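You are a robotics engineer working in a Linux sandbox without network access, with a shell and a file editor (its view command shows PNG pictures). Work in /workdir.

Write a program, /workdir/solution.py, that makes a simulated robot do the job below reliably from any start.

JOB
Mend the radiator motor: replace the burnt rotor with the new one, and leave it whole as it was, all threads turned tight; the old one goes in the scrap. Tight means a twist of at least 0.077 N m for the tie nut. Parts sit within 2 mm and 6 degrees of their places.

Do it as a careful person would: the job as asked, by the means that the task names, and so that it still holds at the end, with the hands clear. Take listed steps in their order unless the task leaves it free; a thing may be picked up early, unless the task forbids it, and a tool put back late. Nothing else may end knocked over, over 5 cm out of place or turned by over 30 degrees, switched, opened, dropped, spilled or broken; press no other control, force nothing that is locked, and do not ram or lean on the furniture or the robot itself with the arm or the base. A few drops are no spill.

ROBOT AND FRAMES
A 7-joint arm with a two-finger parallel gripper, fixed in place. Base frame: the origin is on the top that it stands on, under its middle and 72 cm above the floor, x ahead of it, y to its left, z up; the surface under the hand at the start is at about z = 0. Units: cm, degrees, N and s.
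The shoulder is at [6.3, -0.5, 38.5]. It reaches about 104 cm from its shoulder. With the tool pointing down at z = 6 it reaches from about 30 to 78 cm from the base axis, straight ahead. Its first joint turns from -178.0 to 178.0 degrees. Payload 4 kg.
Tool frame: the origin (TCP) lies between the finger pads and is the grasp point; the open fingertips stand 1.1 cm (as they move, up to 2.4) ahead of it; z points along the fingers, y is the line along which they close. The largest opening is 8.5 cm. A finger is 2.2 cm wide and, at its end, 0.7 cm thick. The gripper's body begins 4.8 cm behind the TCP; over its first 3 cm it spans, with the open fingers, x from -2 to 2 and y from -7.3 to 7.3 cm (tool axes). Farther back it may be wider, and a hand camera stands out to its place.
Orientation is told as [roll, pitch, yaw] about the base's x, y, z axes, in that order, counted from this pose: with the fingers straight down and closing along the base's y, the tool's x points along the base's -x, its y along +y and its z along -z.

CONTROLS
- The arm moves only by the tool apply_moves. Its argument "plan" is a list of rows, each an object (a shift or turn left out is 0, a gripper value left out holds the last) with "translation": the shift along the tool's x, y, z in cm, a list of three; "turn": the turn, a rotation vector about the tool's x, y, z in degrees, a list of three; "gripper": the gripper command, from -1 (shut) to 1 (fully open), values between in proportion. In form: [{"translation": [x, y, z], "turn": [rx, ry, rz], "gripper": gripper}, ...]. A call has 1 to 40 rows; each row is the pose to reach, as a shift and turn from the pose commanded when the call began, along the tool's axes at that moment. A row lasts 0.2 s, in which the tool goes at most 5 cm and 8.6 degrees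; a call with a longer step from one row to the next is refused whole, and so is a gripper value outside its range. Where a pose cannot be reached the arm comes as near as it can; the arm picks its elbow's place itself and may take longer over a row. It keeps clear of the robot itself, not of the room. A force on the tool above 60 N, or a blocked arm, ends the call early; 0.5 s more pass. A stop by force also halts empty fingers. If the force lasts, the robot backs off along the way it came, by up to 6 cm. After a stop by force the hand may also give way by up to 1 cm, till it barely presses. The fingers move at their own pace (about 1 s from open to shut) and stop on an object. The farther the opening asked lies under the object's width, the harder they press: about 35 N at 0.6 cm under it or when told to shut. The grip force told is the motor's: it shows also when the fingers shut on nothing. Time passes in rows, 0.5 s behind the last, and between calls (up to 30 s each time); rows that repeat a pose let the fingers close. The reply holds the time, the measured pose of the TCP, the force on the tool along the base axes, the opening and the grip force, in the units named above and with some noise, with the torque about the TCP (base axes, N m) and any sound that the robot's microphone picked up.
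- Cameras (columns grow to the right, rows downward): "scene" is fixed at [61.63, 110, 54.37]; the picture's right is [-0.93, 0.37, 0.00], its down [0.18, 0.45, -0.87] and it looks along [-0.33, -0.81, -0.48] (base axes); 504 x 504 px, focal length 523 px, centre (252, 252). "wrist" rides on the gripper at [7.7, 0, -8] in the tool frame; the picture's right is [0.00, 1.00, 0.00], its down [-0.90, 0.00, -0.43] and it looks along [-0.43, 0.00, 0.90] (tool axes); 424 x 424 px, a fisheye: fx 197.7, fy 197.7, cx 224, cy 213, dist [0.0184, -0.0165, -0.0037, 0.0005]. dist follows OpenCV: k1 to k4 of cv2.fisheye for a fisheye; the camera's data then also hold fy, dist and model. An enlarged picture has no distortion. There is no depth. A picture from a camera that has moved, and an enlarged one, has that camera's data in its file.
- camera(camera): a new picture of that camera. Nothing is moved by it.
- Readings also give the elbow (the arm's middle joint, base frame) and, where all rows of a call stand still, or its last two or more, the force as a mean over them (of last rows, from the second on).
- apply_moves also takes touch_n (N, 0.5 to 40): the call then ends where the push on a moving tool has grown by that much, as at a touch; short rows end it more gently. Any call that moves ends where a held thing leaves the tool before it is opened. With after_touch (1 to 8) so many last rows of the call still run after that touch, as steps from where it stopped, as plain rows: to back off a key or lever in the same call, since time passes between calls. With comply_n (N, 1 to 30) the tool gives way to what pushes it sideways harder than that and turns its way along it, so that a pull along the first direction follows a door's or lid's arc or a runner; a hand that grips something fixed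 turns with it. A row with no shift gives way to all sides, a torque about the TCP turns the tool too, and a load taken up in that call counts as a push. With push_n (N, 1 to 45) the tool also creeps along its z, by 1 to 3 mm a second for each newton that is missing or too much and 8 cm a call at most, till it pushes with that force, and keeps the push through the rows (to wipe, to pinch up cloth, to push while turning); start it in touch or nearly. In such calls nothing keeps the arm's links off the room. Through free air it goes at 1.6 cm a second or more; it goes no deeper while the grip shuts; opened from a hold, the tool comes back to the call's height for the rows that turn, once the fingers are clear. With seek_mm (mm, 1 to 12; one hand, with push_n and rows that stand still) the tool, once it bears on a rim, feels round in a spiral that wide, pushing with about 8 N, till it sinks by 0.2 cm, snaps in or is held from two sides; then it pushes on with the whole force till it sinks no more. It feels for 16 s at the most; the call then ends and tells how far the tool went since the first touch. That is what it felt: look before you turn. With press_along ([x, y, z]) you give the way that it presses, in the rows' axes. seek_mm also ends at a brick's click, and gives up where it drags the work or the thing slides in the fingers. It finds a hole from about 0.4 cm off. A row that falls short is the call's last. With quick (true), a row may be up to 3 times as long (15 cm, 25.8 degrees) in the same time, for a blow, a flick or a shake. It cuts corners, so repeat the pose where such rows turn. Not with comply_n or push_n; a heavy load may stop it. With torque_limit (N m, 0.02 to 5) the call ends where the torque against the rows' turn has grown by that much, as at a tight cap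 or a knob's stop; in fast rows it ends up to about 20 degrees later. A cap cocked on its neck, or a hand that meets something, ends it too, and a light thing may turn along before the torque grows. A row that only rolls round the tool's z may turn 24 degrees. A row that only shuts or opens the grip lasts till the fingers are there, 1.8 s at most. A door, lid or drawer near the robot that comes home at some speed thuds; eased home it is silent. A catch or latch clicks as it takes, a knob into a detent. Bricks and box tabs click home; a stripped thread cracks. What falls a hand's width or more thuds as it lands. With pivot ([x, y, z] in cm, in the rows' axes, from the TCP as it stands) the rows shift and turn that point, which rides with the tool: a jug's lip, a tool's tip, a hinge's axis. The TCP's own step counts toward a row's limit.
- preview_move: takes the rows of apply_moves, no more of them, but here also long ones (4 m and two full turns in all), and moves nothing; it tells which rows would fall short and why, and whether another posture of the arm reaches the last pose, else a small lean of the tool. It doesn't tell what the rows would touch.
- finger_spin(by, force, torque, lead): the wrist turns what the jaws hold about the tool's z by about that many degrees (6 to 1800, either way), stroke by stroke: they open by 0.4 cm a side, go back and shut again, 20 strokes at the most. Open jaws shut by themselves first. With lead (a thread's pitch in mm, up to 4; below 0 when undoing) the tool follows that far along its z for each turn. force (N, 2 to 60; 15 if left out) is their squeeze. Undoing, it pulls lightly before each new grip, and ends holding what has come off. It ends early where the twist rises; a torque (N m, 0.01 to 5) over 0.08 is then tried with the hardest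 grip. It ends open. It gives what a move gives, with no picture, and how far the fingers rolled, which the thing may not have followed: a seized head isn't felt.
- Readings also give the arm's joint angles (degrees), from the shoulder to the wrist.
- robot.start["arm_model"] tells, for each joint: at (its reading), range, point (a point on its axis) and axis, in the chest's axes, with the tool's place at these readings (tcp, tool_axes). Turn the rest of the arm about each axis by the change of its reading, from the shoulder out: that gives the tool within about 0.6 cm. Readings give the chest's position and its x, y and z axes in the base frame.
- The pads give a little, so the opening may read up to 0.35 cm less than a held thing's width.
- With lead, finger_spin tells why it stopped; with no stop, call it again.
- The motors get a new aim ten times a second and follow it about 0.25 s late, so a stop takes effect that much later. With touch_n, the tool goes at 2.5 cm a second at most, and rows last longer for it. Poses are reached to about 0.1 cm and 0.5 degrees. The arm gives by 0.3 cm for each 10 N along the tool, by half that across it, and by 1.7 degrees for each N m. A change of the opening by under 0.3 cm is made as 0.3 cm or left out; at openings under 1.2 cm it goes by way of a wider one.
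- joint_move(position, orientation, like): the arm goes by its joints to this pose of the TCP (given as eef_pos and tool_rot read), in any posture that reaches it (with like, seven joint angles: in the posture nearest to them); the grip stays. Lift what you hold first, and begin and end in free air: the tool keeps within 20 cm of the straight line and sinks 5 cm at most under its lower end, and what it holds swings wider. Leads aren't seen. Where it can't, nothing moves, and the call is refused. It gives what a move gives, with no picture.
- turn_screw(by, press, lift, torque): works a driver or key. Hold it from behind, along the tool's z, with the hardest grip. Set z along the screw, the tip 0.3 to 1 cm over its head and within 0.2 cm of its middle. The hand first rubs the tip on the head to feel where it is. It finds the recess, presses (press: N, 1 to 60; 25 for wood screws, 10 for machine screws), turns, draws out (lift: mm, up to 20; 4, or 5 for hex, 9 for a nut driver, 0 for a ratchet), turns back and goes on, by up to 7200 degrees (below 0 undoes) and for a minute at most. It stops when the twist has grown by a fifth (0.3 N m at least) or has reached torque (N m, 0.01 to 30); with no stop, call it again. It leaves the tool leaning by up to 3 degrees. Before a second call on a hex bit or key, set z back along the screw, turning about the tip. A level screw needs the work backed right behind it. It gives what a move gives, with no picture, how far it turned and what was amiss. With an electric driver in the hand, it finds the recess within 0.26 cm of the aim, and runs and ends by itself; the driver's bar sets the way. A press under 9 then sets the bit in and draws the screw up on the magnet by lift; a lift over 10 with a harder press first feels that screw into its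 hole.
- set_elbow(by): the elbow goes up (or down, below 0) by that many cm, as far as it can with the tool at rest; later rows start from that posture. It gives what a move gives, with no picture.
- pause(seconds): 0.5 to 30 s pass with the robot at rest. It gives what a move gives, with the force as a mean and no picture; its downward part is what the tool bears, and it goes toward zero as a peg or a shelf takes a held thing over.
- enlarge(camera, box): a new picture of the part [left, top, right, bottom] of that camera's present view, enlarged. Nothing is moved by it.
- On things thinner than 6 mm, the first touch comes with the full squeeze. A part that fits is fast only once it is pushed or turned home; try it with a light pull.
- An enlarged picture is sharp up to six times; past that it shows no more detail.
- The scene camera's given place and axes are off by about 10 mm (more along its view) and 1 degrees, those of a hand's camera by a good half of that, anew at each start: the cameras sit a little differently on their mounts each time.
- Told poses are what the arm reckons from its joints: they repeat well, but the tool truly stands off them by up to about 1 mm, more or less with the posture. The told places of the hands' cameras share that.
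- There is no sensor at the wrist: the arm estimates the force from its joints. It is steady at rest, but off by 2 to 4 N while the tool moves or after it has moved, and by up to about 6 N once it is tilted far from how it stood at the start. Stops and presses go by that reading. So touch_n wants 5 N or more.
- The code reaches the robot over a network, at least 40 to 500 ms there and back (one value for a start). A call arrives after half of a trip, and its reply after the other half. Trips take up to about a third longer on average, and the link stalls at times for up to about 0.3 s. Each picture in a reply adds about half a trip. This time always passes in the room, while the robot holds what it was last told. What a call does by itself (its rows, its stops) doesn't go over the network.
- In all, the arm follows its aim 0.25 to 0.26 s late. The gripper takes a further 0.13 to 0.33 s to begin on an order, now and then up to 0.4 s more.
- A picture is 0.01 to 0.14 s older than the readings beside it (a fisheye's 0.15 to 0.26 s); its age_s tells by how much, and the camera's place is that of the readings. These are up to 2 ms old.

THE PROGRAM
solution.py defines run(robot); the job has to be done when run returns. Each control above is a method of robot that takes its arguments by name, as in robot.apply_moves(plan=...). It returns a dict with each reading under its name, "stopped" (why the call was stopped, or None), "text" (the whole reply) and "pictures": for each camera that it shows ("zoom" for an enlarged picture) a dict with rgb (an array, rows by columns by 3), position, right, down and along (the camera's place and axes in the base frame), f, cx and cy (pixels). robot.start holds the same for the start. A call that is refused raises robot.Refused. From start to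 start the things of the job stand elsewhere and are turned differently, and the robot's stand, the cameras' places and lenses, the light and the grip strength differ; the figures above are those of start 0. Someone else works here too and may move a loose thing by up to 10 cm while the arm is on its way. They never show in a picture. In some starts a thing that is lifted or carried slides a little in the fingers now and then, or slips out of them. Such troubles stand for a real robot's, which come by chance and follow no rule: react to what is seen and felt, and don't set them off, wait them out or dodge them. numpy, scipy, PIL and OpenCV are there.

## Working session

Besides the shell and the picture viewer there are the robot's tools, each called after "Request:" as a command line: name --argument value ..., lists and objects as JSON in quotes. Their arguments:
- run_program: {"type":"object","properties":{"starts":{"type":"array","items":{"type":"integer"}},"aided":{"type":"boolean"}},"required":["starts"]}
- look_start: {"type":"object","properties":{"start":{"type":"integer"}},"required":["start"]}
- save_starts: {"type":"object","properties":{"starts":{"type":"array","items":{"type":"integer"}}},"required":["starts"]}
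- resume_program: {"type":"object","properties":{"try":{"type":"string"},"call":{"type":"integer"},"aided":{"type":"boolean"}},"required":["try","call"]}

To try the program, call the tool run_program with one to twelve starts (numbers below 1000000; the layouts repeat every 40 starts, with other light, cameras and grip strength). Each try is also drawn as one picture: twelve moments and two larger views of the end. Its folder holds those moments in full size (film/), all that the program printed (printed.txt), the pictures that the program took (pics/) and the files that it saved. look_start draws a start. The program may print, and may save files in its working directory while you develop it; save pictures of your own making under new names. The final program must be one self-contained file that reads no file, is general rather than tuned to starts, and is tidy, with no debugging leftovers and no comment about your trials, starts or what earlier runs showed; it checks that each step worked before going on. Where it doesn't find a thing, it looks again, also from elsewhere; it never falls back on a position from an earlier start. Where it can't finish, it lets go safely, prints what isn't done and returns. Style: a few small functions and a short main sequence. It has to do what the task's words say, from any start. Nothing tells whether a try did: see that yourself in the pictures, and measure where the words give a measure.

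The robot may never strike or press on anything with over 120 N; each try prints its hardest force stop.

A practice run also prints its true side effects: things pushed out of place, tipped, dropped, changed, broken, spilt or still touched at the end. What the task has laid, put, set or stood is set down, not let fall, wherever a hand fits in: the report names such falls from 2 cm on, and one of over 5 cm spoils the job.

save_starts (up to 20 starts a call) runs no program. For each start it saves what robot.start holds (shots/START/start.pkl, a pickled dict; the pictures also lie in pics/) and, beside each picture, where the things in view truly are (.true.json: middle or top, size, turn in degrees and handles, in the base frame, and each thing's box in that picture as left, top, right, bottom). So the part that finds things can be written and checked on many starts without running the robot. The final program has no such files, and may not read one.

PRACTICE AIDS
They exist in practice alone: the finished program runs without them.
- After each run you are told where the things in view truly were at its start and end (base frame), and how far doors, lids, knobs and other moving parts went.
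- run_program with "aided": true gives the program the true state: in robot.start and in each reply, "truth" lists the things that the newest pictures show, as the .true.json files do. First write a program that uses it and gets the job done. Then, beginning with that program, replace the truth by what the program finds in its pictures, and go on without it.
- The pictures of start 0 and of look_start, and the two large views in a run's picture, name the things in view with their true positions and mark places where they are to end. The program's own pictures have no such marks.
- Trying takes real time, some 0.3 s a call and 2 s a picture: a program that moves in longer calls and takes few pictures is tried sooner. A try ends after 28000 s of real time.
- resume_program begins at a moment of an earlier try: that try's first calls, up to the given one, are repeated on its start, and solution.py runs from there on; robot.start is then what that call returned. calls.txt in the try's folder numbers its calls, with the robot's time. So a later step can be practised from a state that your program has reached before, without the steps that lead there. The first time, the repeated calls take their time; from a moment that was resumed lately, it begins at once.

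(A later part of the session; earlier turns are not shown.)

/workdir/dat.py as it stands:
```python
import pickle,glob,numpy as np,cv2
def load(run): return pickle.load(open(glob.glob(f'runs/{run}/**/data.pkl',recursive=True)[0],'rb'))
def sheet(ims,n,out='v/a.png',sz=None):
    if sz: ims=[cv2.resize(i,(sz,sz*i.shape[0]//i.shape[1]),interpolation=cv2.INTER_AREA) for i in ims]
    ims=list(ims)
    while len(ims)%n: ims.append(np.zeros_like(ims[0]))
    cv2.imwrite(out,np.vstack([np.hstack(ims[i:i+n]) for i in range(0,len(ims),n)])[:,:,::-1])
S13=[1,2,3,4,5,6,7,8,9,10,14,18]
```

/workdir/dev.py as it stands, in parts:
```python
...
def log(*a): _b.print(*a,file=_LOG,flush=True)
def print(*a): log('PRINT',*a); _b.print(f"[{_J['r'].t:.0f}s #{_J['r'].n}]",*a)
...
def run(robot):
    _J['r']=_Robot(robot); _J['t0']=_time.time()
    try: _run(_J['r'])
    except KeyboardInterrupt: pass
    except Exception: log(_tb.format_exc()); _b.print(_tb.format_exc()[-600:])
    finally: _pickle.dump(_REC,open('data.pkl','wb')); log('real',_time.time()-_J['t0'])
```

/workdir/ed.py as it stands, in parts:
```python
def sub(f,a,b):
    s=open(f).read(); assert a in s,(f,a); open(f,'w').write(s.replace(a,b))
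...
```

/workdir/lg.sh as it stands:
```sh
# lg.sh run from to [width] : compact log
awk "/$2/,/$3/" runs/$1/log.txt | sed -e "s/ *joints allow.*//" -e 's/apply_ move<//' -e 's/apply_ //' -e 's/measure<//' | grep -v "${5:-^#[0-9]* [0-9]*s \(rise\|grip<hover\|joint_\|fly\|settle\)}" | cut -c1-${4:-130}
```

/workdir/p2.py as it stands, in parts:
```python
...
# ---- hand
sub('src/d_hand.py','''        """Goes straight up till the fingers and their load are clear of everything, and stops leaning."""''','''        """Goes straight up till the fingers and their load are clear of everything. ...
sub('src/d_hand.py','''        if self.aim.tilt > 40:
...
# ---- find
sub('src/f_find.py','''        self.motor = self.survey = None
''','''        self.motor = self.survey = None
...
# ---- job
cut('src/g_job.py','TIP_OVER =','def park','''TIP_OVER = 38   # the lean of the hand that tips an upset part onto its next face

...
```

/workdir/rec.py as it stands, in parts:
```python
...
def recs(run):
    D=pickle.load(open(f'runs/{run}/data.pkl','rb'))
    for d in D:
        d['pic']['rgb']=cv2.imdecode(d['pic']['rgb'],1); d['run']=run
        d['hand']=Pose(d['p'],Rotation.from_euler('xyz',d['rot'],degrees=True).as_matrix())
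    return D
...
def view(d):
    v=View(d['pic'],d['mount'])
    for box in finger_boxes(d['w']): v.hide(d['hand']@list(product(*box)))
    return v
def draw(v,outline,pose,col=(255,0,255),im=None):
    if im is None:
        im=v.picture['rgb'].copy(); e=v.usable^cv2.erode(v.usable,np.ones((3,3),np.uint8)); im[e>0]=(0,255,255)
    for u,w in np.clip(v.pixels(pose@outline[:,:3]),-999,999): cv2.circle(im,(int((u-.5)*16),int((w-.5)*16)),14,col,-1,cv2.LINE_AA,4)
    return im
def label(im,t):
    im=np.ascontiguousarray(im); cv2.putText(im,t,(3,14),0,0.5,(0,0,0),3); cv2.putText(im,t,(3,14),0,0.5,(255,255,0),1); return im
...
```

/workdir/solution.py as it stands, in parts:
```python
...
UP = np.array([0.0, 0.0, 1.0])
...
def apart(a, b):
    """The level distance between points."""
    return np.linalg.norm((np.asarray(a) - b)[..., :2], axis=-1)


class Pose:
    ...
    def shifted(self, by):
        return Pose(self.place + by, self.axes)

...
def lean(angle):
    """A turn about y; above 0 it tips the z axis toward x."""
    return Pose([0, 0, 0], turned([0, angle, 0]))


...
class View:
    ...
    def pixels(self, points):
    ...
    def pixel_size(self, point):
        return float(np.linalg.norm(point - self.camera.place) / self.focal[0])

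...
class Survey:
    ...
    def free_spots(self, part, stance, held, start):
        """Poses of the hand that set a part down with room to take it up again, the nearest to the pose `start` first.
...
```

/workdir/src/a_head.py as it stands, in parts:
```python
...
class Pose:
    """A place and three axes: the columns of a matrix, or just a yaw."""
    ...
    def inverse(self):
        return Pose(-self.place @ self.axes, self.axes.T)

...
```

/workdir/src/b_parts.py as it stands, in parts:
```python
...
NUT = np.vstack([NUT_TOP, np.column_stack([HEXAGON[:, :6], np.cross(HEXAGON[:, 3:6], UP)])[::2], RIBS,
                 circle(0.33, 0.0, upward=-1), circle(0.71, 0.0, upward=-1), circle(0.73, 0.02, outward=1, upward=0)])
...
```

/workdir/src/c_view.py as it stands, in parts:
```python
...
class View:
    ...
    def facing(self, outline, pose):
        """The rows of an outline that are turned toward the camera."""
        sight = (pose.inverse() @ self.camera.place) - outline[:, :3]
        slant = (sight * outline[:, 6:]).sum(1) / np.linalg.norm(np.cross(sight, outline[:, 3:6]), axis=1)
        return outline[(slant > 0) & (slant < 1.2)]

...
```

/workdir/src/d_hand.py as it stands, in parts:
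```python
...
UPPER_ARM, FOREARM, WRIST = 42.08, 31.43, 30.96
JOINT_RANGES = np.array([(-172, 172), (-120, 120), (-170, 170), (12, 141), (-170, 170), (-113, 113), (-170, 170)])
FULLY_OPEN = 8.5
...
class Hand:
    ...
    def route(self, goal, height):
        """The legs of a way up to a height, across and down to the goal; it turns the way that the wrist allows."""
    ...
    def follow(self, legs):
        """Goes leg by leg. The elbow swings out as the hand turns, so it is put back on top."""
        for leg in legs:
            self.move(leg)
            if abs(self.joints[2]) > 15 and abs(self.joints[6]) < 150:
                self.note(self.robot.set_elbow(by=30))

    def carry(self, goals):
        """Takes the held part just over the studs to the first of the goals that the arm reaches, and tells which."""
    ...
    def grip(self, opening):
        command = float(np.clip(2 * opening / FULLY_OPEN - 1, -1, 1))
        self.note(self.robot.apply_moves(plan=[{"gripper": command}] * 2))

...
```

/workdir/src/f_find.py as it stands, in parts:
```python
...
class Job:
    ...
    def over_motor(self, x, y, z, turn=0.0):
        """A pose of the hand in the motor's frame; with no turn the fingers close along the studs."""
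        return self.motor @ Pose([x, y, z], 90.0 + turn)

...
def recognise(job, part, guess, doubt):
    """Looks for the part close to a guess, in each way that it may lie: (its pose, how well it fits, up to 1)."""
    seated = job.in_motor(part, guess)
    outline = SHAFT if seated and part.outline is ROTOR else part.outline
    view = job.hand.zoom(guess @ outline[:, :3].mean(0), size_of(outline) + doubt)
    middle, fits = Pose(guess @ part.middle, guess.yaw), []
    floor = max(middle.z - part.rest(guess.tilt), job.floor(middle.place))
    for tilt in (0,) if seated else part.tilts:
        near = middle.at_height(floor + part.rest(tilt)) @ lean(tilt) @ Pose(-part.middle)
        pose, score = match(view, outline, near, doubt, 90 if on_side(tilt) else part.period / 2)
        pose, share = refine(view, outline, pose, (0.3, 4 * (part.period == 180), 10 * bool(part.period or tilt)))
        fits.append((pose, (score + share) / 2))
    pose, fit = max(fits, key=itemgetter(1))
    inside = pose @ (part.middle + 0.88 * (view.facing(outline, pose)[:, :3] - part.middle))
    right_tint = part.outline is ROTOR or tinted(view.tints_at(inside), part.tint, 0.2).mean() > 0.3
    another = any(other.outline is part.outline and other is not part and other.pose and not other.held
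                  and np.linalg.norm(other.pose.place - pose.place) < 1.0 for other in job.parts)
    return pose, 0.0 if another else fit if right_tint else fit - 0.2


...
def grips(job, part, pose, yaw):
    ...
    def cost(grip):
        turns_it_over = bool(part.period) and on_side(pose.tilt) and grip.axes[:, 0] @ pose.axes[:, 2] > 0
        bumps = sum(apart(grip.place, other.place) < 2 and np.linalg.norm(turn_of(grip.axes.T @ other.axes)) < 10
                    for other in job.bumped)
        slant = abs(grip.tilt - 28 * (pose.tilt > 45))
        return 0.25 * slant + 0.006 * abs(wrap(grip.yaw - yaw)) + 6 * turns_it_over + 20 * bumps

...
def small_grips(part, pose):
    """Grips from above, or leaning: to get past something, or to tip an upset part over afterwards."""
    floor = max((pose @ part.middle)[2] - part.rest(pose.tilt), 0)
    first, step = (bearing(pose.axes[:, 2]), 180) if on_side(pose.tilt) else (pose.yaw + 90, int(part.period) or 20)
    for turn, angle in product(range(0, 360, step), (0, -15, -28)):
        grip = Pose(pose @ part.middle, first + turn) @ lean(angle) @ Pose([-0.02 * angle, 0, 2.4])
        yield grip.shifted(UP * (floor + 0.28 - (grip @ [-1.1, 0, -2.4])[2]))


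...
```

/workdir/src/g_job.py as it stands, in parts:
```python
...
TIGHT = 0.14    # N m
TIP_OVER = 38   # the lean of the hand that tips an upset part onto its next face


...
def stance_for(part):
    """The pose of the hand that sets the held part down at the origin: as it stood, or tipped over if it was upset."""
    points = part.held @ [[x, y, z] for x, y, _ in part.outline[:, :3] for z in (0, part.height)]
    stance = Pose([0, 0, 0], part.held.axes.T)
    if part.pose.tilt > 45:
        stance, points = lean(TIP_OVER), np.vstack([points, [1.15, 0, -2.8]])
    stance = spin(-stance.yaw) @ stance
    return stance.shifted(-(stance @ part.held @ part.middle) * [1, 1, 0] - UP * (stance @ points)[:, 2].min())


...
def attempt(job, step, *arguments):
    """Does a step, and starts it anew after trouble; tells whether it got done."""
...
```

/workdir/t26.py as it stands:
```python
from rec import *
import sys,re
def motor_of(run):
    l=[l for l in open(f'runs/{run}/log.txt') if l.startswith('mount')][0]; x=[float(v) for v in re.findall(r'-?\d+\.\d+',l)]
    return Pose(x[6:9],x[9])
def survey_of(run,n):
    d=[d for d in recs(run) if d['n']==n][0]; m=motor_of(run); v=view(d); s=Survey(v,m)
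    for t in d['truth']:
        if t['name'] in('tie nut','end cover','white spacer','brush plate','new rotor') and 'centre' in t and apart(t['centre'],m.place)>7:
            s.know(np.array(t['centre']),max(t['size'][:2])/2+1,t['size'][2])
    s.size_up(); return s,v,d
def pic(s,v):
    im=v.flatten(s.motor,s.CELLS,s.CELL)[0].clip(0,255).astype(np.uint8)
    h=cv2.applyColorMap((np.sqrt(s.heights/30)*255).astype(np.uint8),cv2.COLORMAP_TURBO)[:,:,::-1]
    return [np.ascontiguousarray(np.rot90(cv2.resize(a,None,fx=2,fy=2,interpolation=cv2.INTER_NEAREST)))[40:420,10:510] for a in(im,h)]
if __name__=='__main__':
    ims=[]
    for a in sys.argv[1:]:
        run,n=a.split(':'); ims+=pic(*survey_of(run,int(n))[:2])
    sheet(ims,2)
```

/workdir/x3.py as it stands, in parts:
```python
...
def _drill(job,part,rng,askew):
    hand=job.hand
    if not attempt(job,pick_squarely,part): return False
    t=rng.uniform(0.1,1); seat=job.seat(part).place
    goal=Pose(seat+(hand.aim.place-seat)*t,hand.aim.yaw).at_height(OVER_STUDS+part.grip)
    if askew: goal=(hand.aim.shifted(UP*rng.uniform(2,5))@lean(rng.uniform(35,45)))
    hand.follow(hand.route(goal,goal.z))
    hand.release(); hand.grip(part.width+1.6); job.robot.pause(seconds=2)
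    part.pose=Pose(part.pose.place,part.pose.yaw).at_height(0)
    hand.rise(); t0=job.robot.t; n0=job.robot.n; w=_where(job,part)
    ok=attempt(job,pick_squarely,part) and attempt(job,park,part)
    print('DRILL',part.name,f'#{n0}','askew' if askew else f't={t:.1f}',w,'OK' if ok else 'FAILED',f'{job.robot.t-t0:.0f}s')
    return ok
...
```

Request:
run_program --starts '[1,9,18,27]' --aided true

```text
start 1: the program ran to its end; ended at 364 s after 89 calls; force stops 0; side effects: fm cover is still touched; fm nut1 is still touched; picture: runs/025_start1/film.png
truly, at the start (base frame, cm): new rotor middle [28.0, 29.0, 5.5], turned 125.0 degrees; brush plate middle [28.0, 54.0, 10.1], turned 90.0 degrees; end cover middle [28.0, 54.0, 11.7], turned 90.0 degrees; tie nut middle [28.0, 48.3, 12.8], turned 90.0 degrees; tie nut middle [28.0, 59.7, 12.8], turned 90.0 degrees; scrap top [32.0, 78.0, 0.4], turned 90.0 degrees; old pulley middle [28.0, 29.0, 1.7], turned 125.0 degrees; leaflet middle [-8.7, 44.2, 13.3], turned 92.0 degrees
truly, at the end (base frame, cm): new rotor middle [28.0, 29.0, 5.5], turned 125.0 degrees; brush plate middle [28.0, 54.0, 10.1], turned 90.0 degrees; end cover middle [28.0, 54.0, 11.7], turned 90.0 degrees; tie nut middle [41.9, 56.5, 6.3], turned -26.0 degrees; scrap top [32.0, 78.0, 0.4], turned 90.0 degrees; scrap tray middle [32.0, 78.0, 2.0], turned 90.0 degrees; old pulley middle [28.0, 29.0, 1.7], turned 125.0 degrees; old pulley middle [11.0, 81.0, 1.7], turned 90.0 degrees
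le "solution.py", line 1251, in run
    try: _run(_J['r'])
         ~~~~^^^^^^^^^
  File "solution.py", line 1282, in _run
    if not _drill(job,n1,rng,k%2==0): break
           ~~~~~~^^^^^^^^^^^^^^^^^^^
  File "solution.py", line 1270, in _drill
    hand.follow(hand.route(goal,goal.z))
    ~~~~~~~~~~~^^^^^^^^^^^^^^^^^^^^^^^^^
  File "solution.py", line 505, in follow
    self.move(leg)
    ~~~~~~~~~^^^^^
  File "solution.py", line 482, in move
    raise Trouble(f"the arm did not reach its goal ({stopped or 'it fell short'})")
<run_path>.Trouble: the arm did not reach its goal (it fell short)

start 9: the program ran to its end; ended at 345 s after 98 calls; force stops 0; side effects: fm cover is still touched; fm nut1 is still touched; picture: runs/025_start9/film.png
truly, at the start (base frame, cm): new rotor middle [32.1, 19.2, 5.5], turned 64.0 degrees; brush plate middle [43.8, 32.5, 10.1], turned 45.0 degrees; end cover middle [43.8, 32.5, 11.7], turned 45.0 degrees; tie nut middle [39.8, 28.5, 12.8], turned 45.0 degrees; tie nut middle [47.9, 36.6, 12.8], turned 45.0 degrees; scrap top [63.6, 46.7, 0.4], turned 45.0 degrees; leaflet middle [18.6, 42.9, 13.3], turned 30.0 degrees; old pulley middle [32.1, 19.2, 1.7], turned 64.0 degrees
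truly, at the end (base frame, cm): new rotor middle [32.1, 19.2, 5.5], turned 64.0 degrees; brush plate middle [43.8, 32.5, 10.1], turned 45.0 degrees; end cover middle [43.8, 32.5, 11.7], turned 45.0 degrees; tie nut middle [58.8, 27.1, 5.0], turned 64.0 degrees; scrap top [63.6, 46.7, 0.4], turned 45.0 degrees; scrap tray middle [63.6, 46.7, 2.0], turned 45.0 degrees; old pulley middle [32.1, 19.2, 1.7], turned 64.0 degrees; old pulley middle [50.9, 63.6, 1.7], turned 45.0 degrees; leaflet middle [18.6, 42.9, 13.3], turned 30.0 degrees
le "solution.py", line 1251, in run
    try: _run(_J['r'])
         ~~~~^^^^^^^^^
  File "solution.py", line 1282, in _run
    if not _drill(job,n1,rng,k%2==0): break
           ~~~~~~^^^^^^^^^^^^^^^^^^^
  File "solution.py", line 1270, in _drill
    hand.follow(hand.route(goal,goal.z))
    ~~~~~~~~~~~^^^^^^^^^^^^^^^^^^^^^^^^^
  File "solution.py", line 505, in follow
    self.move(leg)
    ~~~~~~~~~^^^^^
  File "solution.py", line 482, in move
    raise Trouble(f"the arm did not reach its goal ({stopped or 'it fell short'})")
<run_path>.Trouble: the arm did not reach its goal (it fell short)

start 18: the program ran to its end; ended at 3670 s after 3149 calls; force stops 0; side effects: fm spacer on the floor; fm cover on the floor; fm nut1 on the floor; picture: runs/025_start18/film.png
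truly, at the start (base frame, cm): new rotor middle [24.3, 35.8, 5.5], turned 72.0 degrees; brush plate middle [23.0, 54.0, 10.1], turned 90.0 degrees; end cover middle [23.0, 54.0, 11.7], turned 90.0 degrees; tie nut middle [23.0, 48.3, 12.8], turned 90.0 degrees; tie nut middle [23.0, 59.7, 12.8], turned 90.0 degrees; scrap top [27.0, 78.0, 0.4], turned 90.0 degrees; old pulley middle [24.3, 35.8, 1.7], turned 72.0 degrees
truly, at the end (base frame, cm): 
[756s #380] pick_squarely: the first tie nut does not stand upright
[781s #393] pick_squarely: the fingers did not close on the first tie nut
[865s #504] pick_squarely: the fingers did not close on the first tie nut
[979s #561] DRILL first tie nut #101 askew [3.7 -16.7 0.5] t180 OK 640s
[1104s #634] DRILL first tie nut #579 t=0.6 [4.9 -7.9 0.5] t0 OK 95s
[1186s #754] pick_squarely: the first tie nut was not found
[1232s #856] pick_squarely: the first tie nut was not found
[1279s #957] pick_squarely: the first tie nut was not found
[1326s #1058] pick_squarely: the first tie nut was not found
[1370s #1158] pick_squarely: the first tie nut was not found
[1417s #1262] pick_squarely: the first tie nut was not found
[1419s #1263] DRILL first tie nut #654 askew [-33.6 -89.1 -71.5] t180 FAILED 279s
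[1999s #1544] pick_squarely: the spacer was not found
[2183s #1690] pick_squarely: the spacer was not found
[2397s #1842] pick_squarely: the spacer was not found
[2565s #1982] pick_squarely: the spacer was not found
[2768s #2134] pick_squarely: the spacer was not found
[2947s #2280] pick_squarely: the spacer was not found
[2949s #2281] DRILL spacer #1389 askew [-0.1 -43.2 -71.1] t90 FAILED 1155s
[3068s #2413] pick_squarely: the end cover was not found
[3139s #2523] pick_squarely: the hand met something on its way
[3200s #2627] pick_squarely: it found no way there; nothing moved
[3273s #2736] pick_squarely: it found no way there; nothing moved
[3352s #2847] pick_squarely: the end cover was not found
[3421s #2954] pick_squarely: the end cover was not found
[3422s #2955] DRILL end cover #2298 t=0.4 [-3.3 -19.4 -69.9] t0 FAILED 434s
[3542s #3080] pick_squarely: the fingers did not close on the brush plate
[3567s #3093] pick_squarely: the fingers did not close on the brush plate
[3592s #3106] pick_squarely: the fingers did not close on the brush plate
[3617s #3119] pick_squarely: the fingers did not close on the brush plate
[3641s #3132] pick_squarely: the fingers did not close on the brush plate
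[3666s #3145] pick_squarely: the fingers did not close on the brush plate
[3668s #3146] DRILL brush plate #2999 t=0.4 [-3.0 16.3 0.8] t180 FAILED 169s

start 27: the program ran to its end; ended at 330 s after 97 calls; force stops 0; side effects: fm nut1 is still touched; radiator motor leaflet is still touched; picture: runs/025_start27/film.png
truly, at the start (base frame, cm): new rotor middle [35.4, 19.4, 5.5], turned 108.0 degrees; brush plate middle [33.0, 39.0, 10.1], turned 90.0 degrees; end cover middle [33.0, 39.0, 11.7], turned 90.0 degrees; tie nut middle [33.0, 33.3, 12.8], turned 90.0 degrees; tie nut middle [33.0, 44.7, 12.8], turned 90.0 degrees; scrap top [37.0, 63.0, 0.4], turned 90.0 degrees; leaflet middle [8.9, 36.3, 13.3], turned 92.0 degrees; old pulley middle [16.0, 66.0, 1.7], turned 90.0 degrees
truly, at the end (base frame, cm): new rotor middle [35.4, 19.4, 5.5], turned 108.0 degrees; brush plate middle [33.0, 39.0, 10.1], turned 90.0 degrees; end cover middle [33.0, 39.0, 11.7], turned 90.0 degrees; tie nut middle [33.0, 33.3, 12.8], turned 90.0 degrees; tie nut middle [27.3, 52.2, 5.4], turned -49.0 degrees; scrap top [37.0, 63.0, 0.4], turned 90.0 degrees; scrap tray middle [37.0, 63.0, 2.0], turned 90.0 degrees; old pulley middle [16.0, 66.0, 1.7], turned 90.0 degrees; leaflet middle [9.1, 36.6, 13.6], turned 93.0 degrees; old pulley middle [35.4, 19.4, 1.7], turned 108.0 degrees
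[330s #97] LEANT move<follow ['the wrist leant on something, up to 22 N']
le "solution.py", line 1251, in run
    try: _run(_J['r'])
         ~~~~^^^^^^^^^
  File "solution.py", line 1282, in _run
    if not _drill(job,n1,rng,k%2==0): break
           ~~~~~~^^^^^^^^^^^^^^^^^^^
  File "solution.py", line 1270, in _drill
    hand.follow(hand.route(goal,goal.z))
    ~~~~~~~~~~~^^^^^^^^^^^^^^^^^^^^^^^^^
  File "solution.py", line 505, in follow
    self.move(leg)
    ~~~~~~~~~^^^^^
  File "solution.py", line 482, in move
    raise Trouble(f"the arm did not reach its goal ({stopped or 'it fell short'})")
<run_path>.Trouble: the arm did not reach its goal (it fell short)
```

```bash
cd /workdir && for f in runs/01[679]*/log.txt runs/02[024]*/log.txt; do grep -B2 "PRINT.*has left the fingers" $f | grep -v "^--\|PREVIEW" | awk -v f=$f '/^#/{a=b;b=$0} /PRINT/{split(f,p,"/"); sub(/.*m\[/,"[",a); sub(/\].*/,"]",a); c=b; sub(/.*m\[/,"[",c); sub(/\].*/,"]",c); split(b,w," "); print p[2], w[1], w[4], a, "->", c, $2, $4,$5,$6}'; done | cut -c1-150; sh lg.sh 025_start18 "^#101 " "^#562 " 150 "^#[0-9]* [0-9]*s \(rise\|grip<hover\|fly<take\|joint_\|grip<strad\|follow\|set_el\|approach<fly\|let_go\|grip<let\|pick\)\|RECOG.*fit [0-]*.[0-4]\|PREV" | cut -c1-125 | head -70
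```

```text
016_start0 #129 move<pick<park [0.02 -0.02 14.89] -> [0.05 -0.01 19.43] park: end cover has
016_start12 #161 move<park  -> [15.16 -14.91 5.21] park: spacer has left
016_start31 #59 fly<park [5.59 -0.12 20.18] -> [0.17 -8.96 18.80] park: first tie nut
016_start37 #132 move<fly<park [-15.97 -11.18 22.83] -> [-15.96 -11.23 10.26] park: end cover has
022_start8 #366 move<follow<carry [14.06 11.64 5.76] -> [13.98 11.65 19.31] fit: end cover has
024_start11 #187 move<follow<carry [-0.01 0.05 16.57] -> [0.01 0.05 16.58] park: brush plate has
024_start12 #348 move<follow<carry [-14.81 10.47 5.76] -> [-14.84 10.37 17.60] fit: end cover has
024_start2 #357 move<follow<carry [-4.05 12.84 17.14] -> [-2.70 8.53 17.08] fit: spacer has left
===== pick_squarely first tie nut real 288
   RECOG first tie nut fit 0.53 m[-8.26 0.99 1.43] y-130.8 t90.0 tie nut err[-2.18 1.33 -11.37] dyaw-10.8 ttilt0
   RECOG first tie nut fit 0.54 m[-8.83 31.08 0.59] y-175.4 t90.0 tie nut err[-3.57 31.01 -12.21] dyaw4.7 ttilt0
   RECOG first tie nut fit 0.54 m[-8.07 0.82 1.38] y-130.2 t90.0 tie nut err[-1.99 1.16 -11.42] dyaw-10.2 ttilt0
   RECOG first tie nut fit 0.56 m[-7.56 0.40 1.44] y-129.3 t90.0 tie nut err[-1.49 0.75 -11.36] dyaw-9.2 ttilt0
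   RECOG first tie nut fit 0.57 m[-3.99 5.15 2.70] y70.7 t180.0 tie nut err[1.76 5.11 -10.60] dyaw10.8 ttilt0
   RECOG first tie nut fit 0.60 m[3.90 -16.61 0.75] y113.2 t180.0 tie nut err[0.16 0.06 -0.25] dyaw4.2 ttilt180
   RECOG first tie nut fit 0.67 m[3.82 -16.83 0.59] y86.0 t180.0 tie nut err[0.09 -0.16 -0.41] dyaw-23.0 ttilt180
   RECOG first tie nut fit 0.66 m[12.81 24.42 -0.30] y-21.4 t90.0 tie nut err[18.10 24.57 -13.10] dyaw-21.3 ttilt0
   RECOG first tie nut fit 0.50 m[8.62 27.43 0.66] y174.1 t90.0 tie nut err[14.87 27.35 -12.14] dyaw-5.9 ttilt0
   RECOG first tie nut fit 0.50 m[-10.50 28.04 0.60] y-140.5 t90.0 tie nut err[-5.14 27.69 -12.20] dyaw-20.5 ttilt0
   RECOG first tie nut fit 0.50 m[-10.53 28.05 0.57] y-139.9 t90.0 tie nut err[-5.15 27.70 -12.23] dyaw-19.9 ttilt0
   RECOG first tie nut fit 0.67 m[23.85 19.80 0.59] y-48.5 t90.0 tie nut err[29.28 20.14 -12.21] dyaw11.5 ttilt0
   RECOG first tie nut fit 0.84 m[3.84 -16.59 1.10] y-70.7 t180.0 tie nut err[0.10 0.08 0.10] dyaw0.4 ttilt180
#207 410s approach<straddle m[3.97 -15.84 4.53] y-100.7 t15.0 F[-2 -2 -1] w2.81 q[-1 90] 
#208 412s approach<straddle m[3.89 -16.26 2.97] y-100.7 t15.0 F[-1 -2 0] w2.81 q[-0 90] 
#209 413s grip<take_hold<pick m[3.89 -16.26 2.97] y-100.7 t15.0 F[-1 -2 0] w1.22 q[-0 90] 
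#218 429s lower<set_aside m[-2.09 -12.91 3.71] y169.6 t38.0 F[2 -2 0] w1.22 q[7 -18] 
#219 432s lower<set_aside m[-2.07 -12.91 2.65] y169.6 t38.1 F[2 -1 2] w1.22 q[7 -18] 
   RECOG first tie nut fit 0.74 m[0.49 -13.38 1.11] y14.1 t180.0 tie nut err[0.06 -0.01 0.11] dyaw-4.9 ttilt180
   RECOG first tie nut fit 0.87 m[0.48 -13.33 0.95] y-160.5 t180.0 tie nut err[0.05 0.03 -0.05] dyaw0.6 ttilt180
#239 478s approach<straddle m[-0.84 -13.09 4.38] y-10.5 t28.0 F[1 -0 0] w2.81 q[-19 -107] 
#240 480s approach<straddle m[-0.07 -13.21 2.87] y-10.5 t28.0 F[-1 -2 -1] w2.81 q[-19 -107] 
#241 481s grip<take_hold<pick m[-0.08 -13.21 2.87] y-10.5 t28.0 F[-1 -2 -1] w1.22 q[-19 -107] 
#253 503s lower<set_aside m[2.54 -12.67 3.73] y-160.5 t38.2 F[2 -1 1] w1.22 q[-14 126] 
#254 506s lower<set_aside m[2.52 -12.67 2.60] y-160.5 t38.2 F[1 0 1] w1.22 q[-15 127] 
   RECOG first tie nut fit 0.78 m[3.46 -12.00 0.63] y18.1 t90.0 tie nut err[0.10 -0.08 0.03] dyaw-29.9 ttilt90
   RECOG first tie nut fit 0.83 m[3.44 -12.00 0.65] y18.1 t90.0 tie nut err[0.07 -0.07 0.05] dyaw-29.9 ttilt90
#271 545s approach<straddle m[2.58 -12.31 4.35] y17.9 t27.9 F[0 -1 1] w2.81 q[-9 -84] 
#272 546s approach<straddle m[3.32 -12.03 2.98] y17.9 t27.9 F[1 -2 0] w2.81 q[-9 -84] 
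#273 548s grip<take_hold<pick m[3.31 -12.02 2.96] y17.9 t27.9 F[1 -2 0] w1.37 q[-9 -84] 
#283 564s lower<set_aside m[-2.22 -12.84 3.71] y168.1 t38.1 F[2 -1 1] w1.37 q[9 -20] 
#284 566s lower<set_aside m[-2.18 -12.86 2.58] y168.1 t38.1 F[2 -0 0] w1.37 q[9 -19] 
   RECOG first tie nut fit 0.79 m[-0.31 -13.25 1.16] y169.1 t180.0 tie nut err[0.05 -0.08 0.16] dyaw0.2 ttilt180
   RECOG first tie nut fit 0.85 m[-0.27 -13.14 0.95] y-10.9 t180.0 tie nut err[0.09 0.03 -0.05] dyaw0.1 ttilt180
#301 602s approach<straddle m[-1.60 -13.58 4.31] y19.1 t28.0 F[1 0 1] w2.77 q[-10 -75] 
#302 603s approach<straddle m[-0.84 -13.34 2.87] y19.1 t28.0 F[1 0 0] w2.77 q[-10 -75] 
#303 605s grip<take_hold<pick m[-0.85 -13.34 2.88] y19.1 t28.0 F[2 0 0] w1.22 q[-10 -75] 
#313 621s lower<set_aside m[2.46 -12.82 3.68] y169.1 t38.0 F[2 -2 -0] w1.22 q[6 -25] 
#314 624s lower<set_aside m[2.44 -12.82 2.62] y169.1 t38.0 F[2 -0 2] w1.22 q[7 -25] 
   RECOG first tie nut fit 0.71 m[3.50 -13.30 0.60] y168.6 t90.0 tie nut err[0.06 -0.03 -0.00] dyaw17.6 ttilt90
   RECOG first tie nut fit 0.60 m[3.48 -13.27 0.64] y168.6 t90.0 tie nut err[0.03 0.00 0.04] dyaw17.7 ttilt90
#331 660s approach<straddle m[2.63 -13.07 4.38] y-11.4 t28.0 F[-0 -0 -0] w2.81 q[-13 -122] 
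#332 662s approach<straddle m[3.33 -13.26 2.92] y-11.4 t28.0 F[1 -2 0] w2.81 q[-13 -122] 
#333 663s grip<take_hold<pick m[3.33 -13.27 2.94] y-11.4 t28.0 F[1 -1 1] w1.37 q[-13 -122] 
#342 677s lower<set_aside m[-2.18 -12.79 3.71] y168.6 t38.0 F[1 -0 2] w1.37 q[7 -19] 
#343 680s lower<set_aside m[-2.19 -12.82 2.61] y168.6 t38.0 F[3 0 2] w1.37 q[8 -18] 
   RECOG first tie nut fit 0.79 m[-0.33 -13.13 1.15] y-8.1 t180.0 tie nut err[0.03 -0.06 0.15] dyaw-0.1 ttilt180
   RECOG first tie nut fit 0.87 m[-0.33 -13.04 0.98] y172.1 t180.0 tie nut err[0.03 0.02 -0.02] dyaw0.1 ttilt180
#360 715s approach<straddle m[-1.65 -13.62 4.35] y21.9 t28.1 F[1 1 -0] w2.77 q[-9 -74] 
#361 717s approach<straddle m[-0.92 -13.24 2.87] y22.0 t28.1 F[-0 -0 -0] w2.77 q[-10 -74] 
#362 718s grip<take_hold<pick m[-0.92 -13.25 2.88] y22.0 t28.1 F[-0 -0 -0] w1.22 q[-10 -74] 
#372 736s lower<set_aside m[2.48 -12.99 3.70] y172.3 t37.8 F[1 1 0] w1.22 q[11 -33] 
#373 738s lower<set_aside m[2.49 -12.95 2.65] y172.3 t37.8 F[1 -0 1] w1.22 q[11 -32] 
   RECOG first tie nut fit 0.72 m[3.70 -12.78 0.60] y-7.6 t90.0 tie nut err[0.06 -0.07 0.00] dyaw22.5 ttilt90
PRINT pick_squarely: the first tie nut does not stand upright
#381 758s grip m[4.50 -10.69 7.00] y87.9 t0.1 F[-2 -1 0] w4.33 q[-0 -67] 
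   RECOG first tie nut fit 0.63 m[3.65 -12.74 0.63] y-7.5 t90.0 tie nut err[0.01 -0.03 0.03] dyaw22.5 ttilt90
#391 778s approach<straddle m[2.72 -12.60 4.32] y-7.2 t27.9 F[0 -1 2] w2.81 q[-14 -116] 
#392 780s approach<straddle m[3.56 -12.71 2.94] y-7.2 t27.9 F[1 0 1] w2.81 q[-13 -115] 
#393 781s grip<take_hold<pick m[3.55 -12.71 2.94] y-7.2 t27.9 F[1 1 1] w0.0 q[-13 -115] 
PRINT pick_squarely: the fingers did not close on the first tie nut
#394 783s grip m[3.55 -12.71 2.93] y-7.2 t27.9 F[1 0 1] w1.48 q[-13 -115] 
   RECOG first tie nut fit 0.73 m[-8.25 0.95 1.38] y-130.7 t90.0 tie nut err[-2.17 1.29 -11.42] dyaw-10.6 ttilt0
   RECOG first tie nut fit 0.53 m[-8.09 0.81 1.39] y-130.2 t90.0 tie nut err[-2.01 1.15 -11.41] dyaw-10.2 ttilt0
   RECOG first tie nut fit 0.50 m[-8.87 31.40 0.60] y-171.3 t90.0 tie nut err[-3.61 31.29 -12.20] dyaw8.8 ttilt0
   RECOG first tie nut fit 0.63 m[23.41 19.22 0.58] y-37.9 t90.0 tie nut err[28.77 19.49 -12.22] dyaw22.1 ttilt0
   RECOG first tie nut fit 0.67 m[23.41 19.25 0.59] y-37.5 t90.0 tie nut err[28.77 19.51 -12.21] dyaw22.6 ttilt0
   RECOG first tie nut fit 0.60 m[-7.92 0.67 1.36] y-129.9 t90.0 tie nut err[-1.85 1.02 -11.44] dyaw-9.8 ttilt0
   RECOG first tie nut fit 0.50 m[22.31 21.12 0.68] y-46.1 t90.0 tie nut err[28.41 20.72 -12.12] dyaw14.0 ttilt0
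```

```bash
cd /workdir && cat > t30.py <<'E'
from rec import *
import sys
from t26 import motor_of
run,name,a,b=sys.argv[1],sys.argv[2],int(sys.argv[3]),int(sys.argv[4]); m=motor_of(run); last=None
for d in recs(run):
    if a<=d['n']<=b:
        s=[(tuple((m.inverse()@t['centre']).round(1).tolist()),t['tilt'],t['yaw']) for t in d['truth'] if t['name']==name and 'centre' in t and t['centre'][2]<11]
        if s and s!=last: print(d['n'],s); last=s
E
python t30.py 025_start18 "tie nut" 375 562;  sh lg.sh 025_start18 "^#495 " "^#562 " 150 "^#[0-9]* [0-9]*s \(rise\|grip<hover\|fly<take\|joint_\|grip<strad\|follow\|set_el\|approach<fly\|let_go\|grip<let\|pick\)\|RECOG.*fit [0-]*.[0-5]\|PREV" | cut -c1-125 | head -20; python - <<'E'
from rec import *
D={d['n']:d for d in recs('025_start18')}
ims=[]
for n in sorted(D):
    d=D[n]
    if 240<n<505 and d['p'][2]<12 and d['fits'] and len(ims)<8:
        fs=[f for f in d['fits'] if f[0]=='refine']; ms=[f for f in d['fits'] if f[0]=='match']; sc=[(a[6]+b[6])/2 for a,b in zip(fs,ms)]; k=int(np.argmax(sc))
        if k in(1,2): v=view(d); p=Pose(fs[k][4],fs[k][5]); ims.append(label(draw(v,v.facing(NUT,p),p)[60:360,60:360],f"{n} "+' '.join(f'{s:.2f}' for s in sc)))
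sheet(ims,4,sz=280)
E
```

```text
380 [((4.1, -12.8, 0.6), 90, -180.0)]
398 [((-5.4, -14.6, 0.6), 90, 47.0)]
509 [((-5.3, -14.7, 0.6), 90, -21.0)]
535 [((-0.9, -12.0, 0.5), 0, 92.0)]
561 [((4.4, -12.0, 0.5), 0, 92.0)]
   RECOG first tie nut fit 0.62 m[-5.90 -14.53 0.64] y1.3 t90.0 tie nut err[-0.04 0.05 0.04] dyaw-15.7 ttilt90
#502 862s approach<straddle m[-4.71 -14.47 4.51] y-178.9 t15.1 F[-2 -0 2] w2.81 q[-0 26] 
#503 863s approach<straddle m[-5.11 -14.54 2.85] y-178.9 t15.1 F[-1 -1 -0] w2.81 q[-0 26] 
#504 865s grip<take_hold<pick m[-4.78 -14.62 3.49] y-178.5 t14.7 F[-3 2 8] w0.65 q[-0 26] 
PRINT pick_squarely: the fingers did not close on the first tie nut
#505 867s grip m[-4.79 -14.61 3.49] y-178.5 t14.7 F[-3 0 0] w2.2 q[-0 26] 
   RECOG first tie nut fit 0.88 m[-5.74 -14.65 0.61] y2.1 t90.0 tie nut err[0.03 0.04 0.01] dyaw-6.8 ttilt90
#515 893s approach<straddle m[-4.45 -14.57 4.40] y-177.6 t15.0 F[-2 -0 0] w2.81 q[-1 27] 
#516 894s approach<straddle m[-4.92 -14.61 2.93] y-177.7 t15.0 F[-4 2 1] w2.81 q[-1 27] 
#517 896s grip<take_hold<pick m[-4.94 -14.61 2.91] y-177.7 t15.0 F[-4 2 2] w1.37 q[-1 27] 
#527 911s lower<set_aside m[-2.07 -12.04 3.65] y-177.7 t37.9 F[1 0 1] w1.37 q[1 160] 
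#528 913s lower<set_aside m[-2.08 -12.07 2.60] y-177.7 t37.9 F[1 -3 1] w1.37 q[3 159] 
   RECOG first tie nut fit 0.81 m[-0.77 -12.07 -0.01] y1.9 t0.0 tie nut err[0.09 -0.10 -0.01] dyaw-0.1 ttilt0
   RECOG first tie nut fit 0.81 m[-0.75 -12.06 0.03] y1.9 t0.0 tie nut err[0.11 -0.09 0.03] dyaw-0.1 ttilt0
#545 953s approach<straddle m[-0.75 -12.04 4.33] y91.8 t0.1 F[-1 -1 1] w2.85 q[0 -59] 
#546 955s approach<straddle m[-0.75 -12.04 2.66] y91.8 t0.1 F[0 -0 0] w2.85 q[0 -59] 
#547 957s grip<take_hold<pick m[-0.74 -12.04 2.68] y91.8 t0.2 F[0 -0 1] w1.22 q[0 -59] 
===== park first tie nut real 664
#553 964s lower<set_aside m[4.38 -11.97 3.45] y91.8 t0.2 F[0 0 1] w1.22 q[1 -61] 
#554 966s lower<set_aside m[4.48 -12.02 2.68] y91.8 t0.2 F[-1 -1 2] w1.22 q[1 -61] stopped in row 9: TOUCH
```

View /workdir/v/a.png

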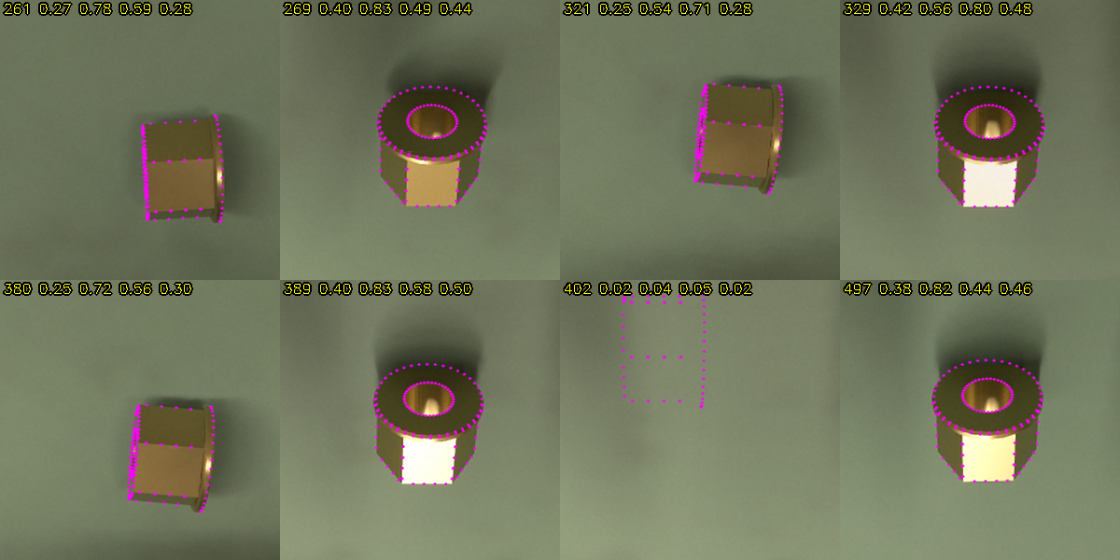

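```bash
cd /workdir && cat > p3.py <<'E'
from ed import *
sub('src/d_hand.py','(-113, 113)','(8, 111)')
sub('src/f_find.py','6 * turns_it_over','15 * turns_it_over')
sub('src/f_find.py','''    another = any(other.outline is part.outline and other is not part and other.pose and not other.held
                  and np.linalg.norm(other.pose.place - pose.place) < 1.0 for other in job.parts)
    return pose, 0.0 if another else fit if right_tint else fit - 0.2
''','''    for other in job.parts:
        if other.outline is part.outline and other is not part and other.pose and not other.held:
            here, there = view.pixels([pose @ part.middle, other.pose @ part.middle])
            fit *= apart(here, there) * view.pixel_size(pose.place) > 0.9
    return pose, fit if right_tint else fit - 0.15
''')
sub('src/f_find.py','''        yield grip.shifted(UP * (floor + 0.28 - (grip @ [-1.1, 0, -2.4])[2]))''','''        yield grip.shifted(UP * (floor + (0.2 if pose.tilt > 45 else 0.28) - (grip @ [-1.1, 0, -2.4])[2]))''')
sub('src/g_job.py','''TIP_OVER = 38   # the lean of the hand that tips an upset part onto its next face
''','''TIP_OVER = 66   # the turn that tips an upset part onto its next face
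''')
sub('src/g_job.py','''        stance, points = lean(TIP_OVER), np.vstack([points, [1.15, 0, -2.8]])
''','''        stance = lean(min(TIP_OVER - (part.pose @ part.held.inverse()).tilt, 50))
        points = np.vstack([points, [1.15, 0, -2.8]])   # the lower corner of the fingertips
''')
sub('x3.py','''    if askew: goal=(hand.aim.shifted(UP*rng.uniform(2,5))@lean(rng.uniform(35,45)))
    hand.follow(hand.route(goal,goal.z))
''','''    if askew:
        st=lean(48); st=st.shifted(-(st@part.held@part.middle)+UP*1.2); h=rng.uniform(0.5,3)
        spots=[p for p in job.survey.free_spots(part,st,part.held,job.over_motor(rng.uniform(-20,20),rng.uniform(-5,15),17,rng.uniform(-60,60))) if (job.motor.inverse()@p.place)[1]>-13 or rng.random()<0.3]
        try: hand.carry([p.shifted(UP*h) for p in spots])
        except Trouble as e: print('drill',e)
    else: hand.follow(hand.route(goal,goal.z))
''')
sub('x3.py','''    ok=attempt(''','''    if '-7' in w.split(']')[0].split()[-1] or '-6' in w.split(']')[0].split()[-1]: print('DRILL floor',part.name,w); return False
    ok=attempt(''')
sub('dev.py','''    except Exception: log(_tb.format_exc()); _b.print(_tb.format_exc()[-600:])''','''    except Exception: log(_tb.format_exc()); _b.print(_tb.format_exc()[-200:])''')
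E
python p3.py && cat src/[a-z]_*.py dev.py x3.py > solution.py; echo "_SEED=1; _N=(4,3,0,0)" >> solution.py; python -c "import solution"
```

```text
(no output)
```

Request:
run_program --starts '[1,9,27,39,4]' --aided true

```text
start 1: the program ran to its end; ended at 1599 s after 608 calls; force stops 0; side effects: none; picture: runs/026_start1/film.png
truly, at the start (base frame, cm): new rotor middle [28.0, 29.0, 5.5], turned 125.0 degrees; brush plate middle [28.0, 54.0, 10.1], turned 90.0 degrees; end cover middle [28.0, 54.0, 11.7], turned 90.0 degrees; tie nut middle [28.0, 48.3, 12.8], turned 90.0 degrees; tie nut middle [28.0, 59.7, 12.8], turned 90.0 degrees; scrap top [32.0, 78.0, 0.4], turned 90.0 degrees; old pulley middle [28.0, 29.0, 1.7], turned 125.0 degrees; leaflet middle [-8.7, 44.2, 13.3], turned 92.0 degrees
truly, at the end (base frame, cm): new rotor middle [28.0, 29.0, 5.5], turned 125.0 degrees; brush plate middle [28.0, 54.0, 10.1], turned 90.0 degrees; white spacer middle [42.4, 47.7, 0.5], turned -114.0 degrees; end cover middle [12.4, 53.7, 2.1], turned 90.0 degrees; tie nut middle [24.5, 40.4, 0.5], turned -31.0 degrees; tie nut middle [38.8, 57.3, 0.5], turned -87.0 degrees; burnt rotor middle [28.0, 54.0, 7.1], turned 90.0 degrees; scrap top [32.0, 78.0, 0.4], turned 90.0 degrees; old pulley middle [28.0, 29.0, 1.7], turned 125.0 degrees; scrap tray middle [32.0, 78.0, 2.0], turned 90.0 degrees; old pulley middle [11.0, 81.0, 1.7], turned 90.0 degrees
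[452s #131] DRILL first tie nut #105 askew [-11.8 -7.8 0.5] t0 OK 62s
[602s #201] DRILL first tie nut #149 t=0.7 [-6.0 -8.3 0.5] t0 OK 110s
[755s #284] DRILL first tie nut #226 askew [7.9 18.8 0.5] t0 OK 98s
[847s #328] DRILL first tie nut #302 t=0.9 [12.6 6.7 0.5] t0 OK 54s
[1399s #522] DRILL spacer #460 askew [-12.5 -3.0 0.5] t180 OK 108s
[1507s #566] DRILL spacer #540 t=0.7 [-10.4 -5.9 0.5] t180 OK 69s
[1537s #579] drill there is no place within reach for the spacer
[1598s #608] DRILL spacer #582 askew [-10.6 -10.8 0.5] t180 OK 53s

start 9: the program ran to its end; ended at 1730 s after 1288 calls; force stops 0; side effects: fm spacer on the floor; picture: runs/026_start9/film.png
truly, at the start (base frame, cm): new rotor middle [32.1, 19.2, 5.5], turned 64.0 degrees; brush plate middle [43.8, 32.5, 10.1], turned 45.0 degrees; end cover middle [43.8, 32.5, 11.7], turned 45.0 degrees; tie nut middle [39.8, 28.5, 12.8], turned 45.0 degrees; tie nut middle [47.9, 36.6, 12.8], turned 45.0 degrees; scrap top [63.6, 46.7, 0.4], turned 45.0 degrees; leaflet middle [18.6, 42.9, 13.3], turned 30.0 degrees; old pulley middle [32.1, 19.2, 1.7], turned 64.0 degrees
truly, at the end (base frame, cm): new rotor middle [32.1, 19.2, 5.5], turned 64.0 degrees; brush plate middle [43.9, 32.5, 10.1], turned 45.0 degrees; white spacer middle [57.9, 23.3, -71.5], turned -111.0 degrees; end cover middle [43.6, 15.4, 2.1], turned 15.0 degrees; tie nut middle [53.9, 24.0, 0.5], turned 75.0 degrees; tie nut middle [51.3, 35.0, 1.3], turned 156.0 degrees; burnt rotor middle [43.8, 32.5, 7.1], turned 45.0 degrees; scrap top [63.6, 46.7, 0.4], turned 45.0 degrees; scrap tray middle [63.6, 46.7, 2.0], turned 45.0 degrees; old pulley middle [32.1, 19.2, 1.7], turned 64.0 degrees; leaflet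 middle [18.2, 42.8, 13.3], turned 30.0 degrees; old pulley middle [50.9, 63.6, 1.7], turned 45.0 degrees
[415s #133] DRILL first tie nut #107 askew [10.7 -10.2 0.5] t0 OK 53s
[516s #284] pick_squarely: the hand met something on its way
[651s #441] pick_squarely: the first tie nut was not found
[782s #595] pick_squarely: the first tie nut was not found
[903s #742] pick_squarely: the first tie nut was not found
[1026s #895] pick_squarely: the first tie nut was not found
[1162s #1048] pick_squarely: the first tie nut was not found
[1164s #1049] DRILL first tie nut #151 t=0.2 [6.9 -3.4 1.3] t0 FAILED 717s
[1698s #1269] DRILL spacer #1180 askew [15.6 20.6 0.5] t180 OK 127s
[1729s #1288] DRILL floor spacer [3.3 -16.4 -71.5] t0

start 27: the program ran to its end; ended at 1513 s after 756 calls; force stops 0; side effects: fm spacer on the floor; picture: runs/026_start27/film.png
truly, at the start (base frame, cm): new rotor middle [35.4, 19.4, 5.5], turned 108.0 degrees; brush plate middle [33.0, 39.0, 10.1], turned 90.0 degrees; end cover middle [33.0, 39.0, 11.7], turned 90.0 degrees; tie nut middle [33.0, 33.3, 12.8], turned 90.0 degrees; tie nut middle [33.0, 44.7, 12.8], turned 90.0 degrees; scrap top [37.0, 63.0, 0.4], turned 90.0 degrees; leaflet middle [8.9, 36.3, 13.3], turned 92.0 degrees; old pulley middle [16.0, 66.0, 1.7], turned 90.0 degrees
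truly, at the end (base frame, cm): new rotor middle [35.4, 19.1, 5.5], turned 109.0 degrees; brush plate middle [33.0, 39.0, 10.1], turned 90.0 degrees; white spacer middle [72.5, 36.9, -71.5], turned 66.0 degrees; end cover middle [45.1, 25.4, 2.1], turned 90.0 degrees; tie nut middle [25.8, 51.7, 0.5], turned -31.0 degrees; tie nut middle [47.4, 7.4, 0.5], turned -131.0 degrees; burnt rotor middle [33.0, 39.0, 7.1], turned 90.0 degrees; scrap top [37.0, 63.0, 0.4], turned 90.0 degrees; old pulley middle [35.3, 18.5, 1.7], turned 109.0 degrees; leaflet middle [8.9, 36.3, 13.3], turned 92.0 degrees; scrap tray middle [37.0, 63.0, 2.0], turned 90.0 degrees; old pulley middle [16.0, 66.0, 1.7], turned 90.0 degrees
[388s #131] DRILL first tie nut #105 askew [-0.0 -13.4 0.5] t0 OK 45s
[570s #232] DRILL first tie nut #178 t=0.7 [-0.7 -9.5 0.5] t0 OK 94s
[680s #285] DRILL first tie nut #256 askew [12.2 -10.5 0.5] t0 OK 64s
[906s #482] pick_squarely: the hand met something on its way
[1008s #537] DRILL first tie nut #303 t=0.9 [13.5 -9.9 0.5] t180 OK 297s
[1478s #737] DRILL spacer #673 askew [0.2 -13.7 0.5] t180 OK 70s
[1513s #756] DRILL floor spacer [-2.0 -39.6 -71.5] t180

start 39: the program ran to its end; ended at 1519 s after 719 calls; force stops 0; side effects: none; picture: runs/026_start39/film.png
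truly, at the start (base frame, cm): new rotor middle [16.8, 30.3, 5.5], turned 25.0 degrees; brush plate middle [36.8, 39.6, 10.1], turned 45.0 degrees; end cover middle [36.8, 39.6, 11.7], turned 45.0 degrees; tie nut middle [32.7, 35.6, 12.8], turned 45.0 degrees; tie nut middle [40.8, 43.6, 12.8], turned 45.0 degrees; scrap top [56.6, 53.7, 0.4], turned 45.0 degrees
truly, at the end (base frame, cm): new rotor middle [16.8, 30.3, 5.5], turned 25.0 degrees; brush plate middle [36.8, 39.6, 10.1], turned 45.0 degrees; white spacer middle [37.0, 55.2, 0.5], turned 86.0 degrees; end cover middle [22.8, 44.4, 2.1], turned 75.0 degrees; tie nut middle [52.3, 39.9, 0.5], turned -27.0 degrees; tie nut middle [49.8, 35.6, 0.5], turned 33.0 degrees; burnt rotor middle [36.8, 39.6, 7.1], turned 45.0 degrees; scrap top [56.6, 53.7, 0.4], turned 45.0 degrees; old pulley middle [43.8, 70.7, 1.7], turned 45.0 degrees; scrap tray middle [56.6, 53.7, 2.0], turned 45.0 degrees; old pulley middle [16.8, 30.3, 1.7], turned 25.0 degrees; leaflet middle [5.1, 53.0, 13.3], turned 31.0 degrees
[390s #131] DRILL first tie nut #105 askew [-12.2 -14.1 0.5] t0 OK 46s
[620s #270] DRILL first tie nut #149 t=0.7 [-7.7 -13.0 0.5] t180 OK 198s
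[703s #320] DRILL first tie nut #294 askew [-11.0 -15.1 0.5] t0 OK 43s
[834s #392] DRILL first tie nut #338 t=0.7 [-7.8 -8.1 0.5] t0 OK 100s
[1285s #548] DRILL spacer #522 askew [-7.1 -15.3 0.5] t0 OK 44s
[1371s #641] pick_squarely: the hand met something on its way
[1426s #668] DRILL spacer #566 t=0.6 [-1.1 -13.9 0.5] t0 OK 107s
[1519s #719] DRILL spacer #693 askew [-12.3 -15.1 0.5] t0 OK 45s

start 4: the program ran to its end; ended at 1571 s after 984 calls; force stops 0; side effects: fm armature on the floor; picture: runs/026_start4/film.png
truly, at the start (base frame, cm): new rotor middle [38.0, 32.5, 5.5], turned -54.0 degrees; brush plate middle [29.7, 39.6, 10.1], turned 45.0 degrees; end cover middle [29.7, 39.6, 11.7], turned 45.0 degrees; tie nut middle [25.7, 35.6, 12.8], turned 45.0 degrees; tie nut middle [33.7, 43.6, 12.8], turned 45.0 degrees; scrap top [49.5, 53.7, 0.4], turned 45.0 degrees; leaflet middle [5.6, 52.6, 13.3], turned 42.0 degrees; old pulley middle [15.6, 24.0, 1.7], turned 45.0 degrees
truly, at the end (base frame, cm): 
[382s #128] DRILL first tie nut #100 askew [-16.2 -12.7 0.5] t0 OK 48s
[489s #296] DRILL first tie nut #146 t=0.3 [2.2 -3.4 12.9] t0 OK 75s
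[572s #345] DRILL first tie nut #318 askew [-15.8 -12.7 0.5] t0 OK 44s
[679s #516] DRILL first tie nut #363 t=0.3 [2.4 -3.3 12.9] t0 OK 73s
[980s #584] park: the end cover has left the fingers
[1152s #708] pick_squarely: the hand met something on its way
[1174s #720] pick_squarely: the hand met something on its way
[1222s #747] DRILL spacer #663 askew [-11.5 6.5 0.5] t0 OK 108s
[1296s #811] pick_squarely: the hand met something on its way
[1344s #840] DRILL spacer #765 t=0.5 [-9.0 11.8 0.5] t0 OK 92s
[1437s #912] pick_squarely: the fingers did not close on the spacer
[1521s #955] pick_squarely: the hand met something on its way
[1570s #984] DRILL spacer #865 askew [-7.4 15.4 0.9] t90 OK 180s
```

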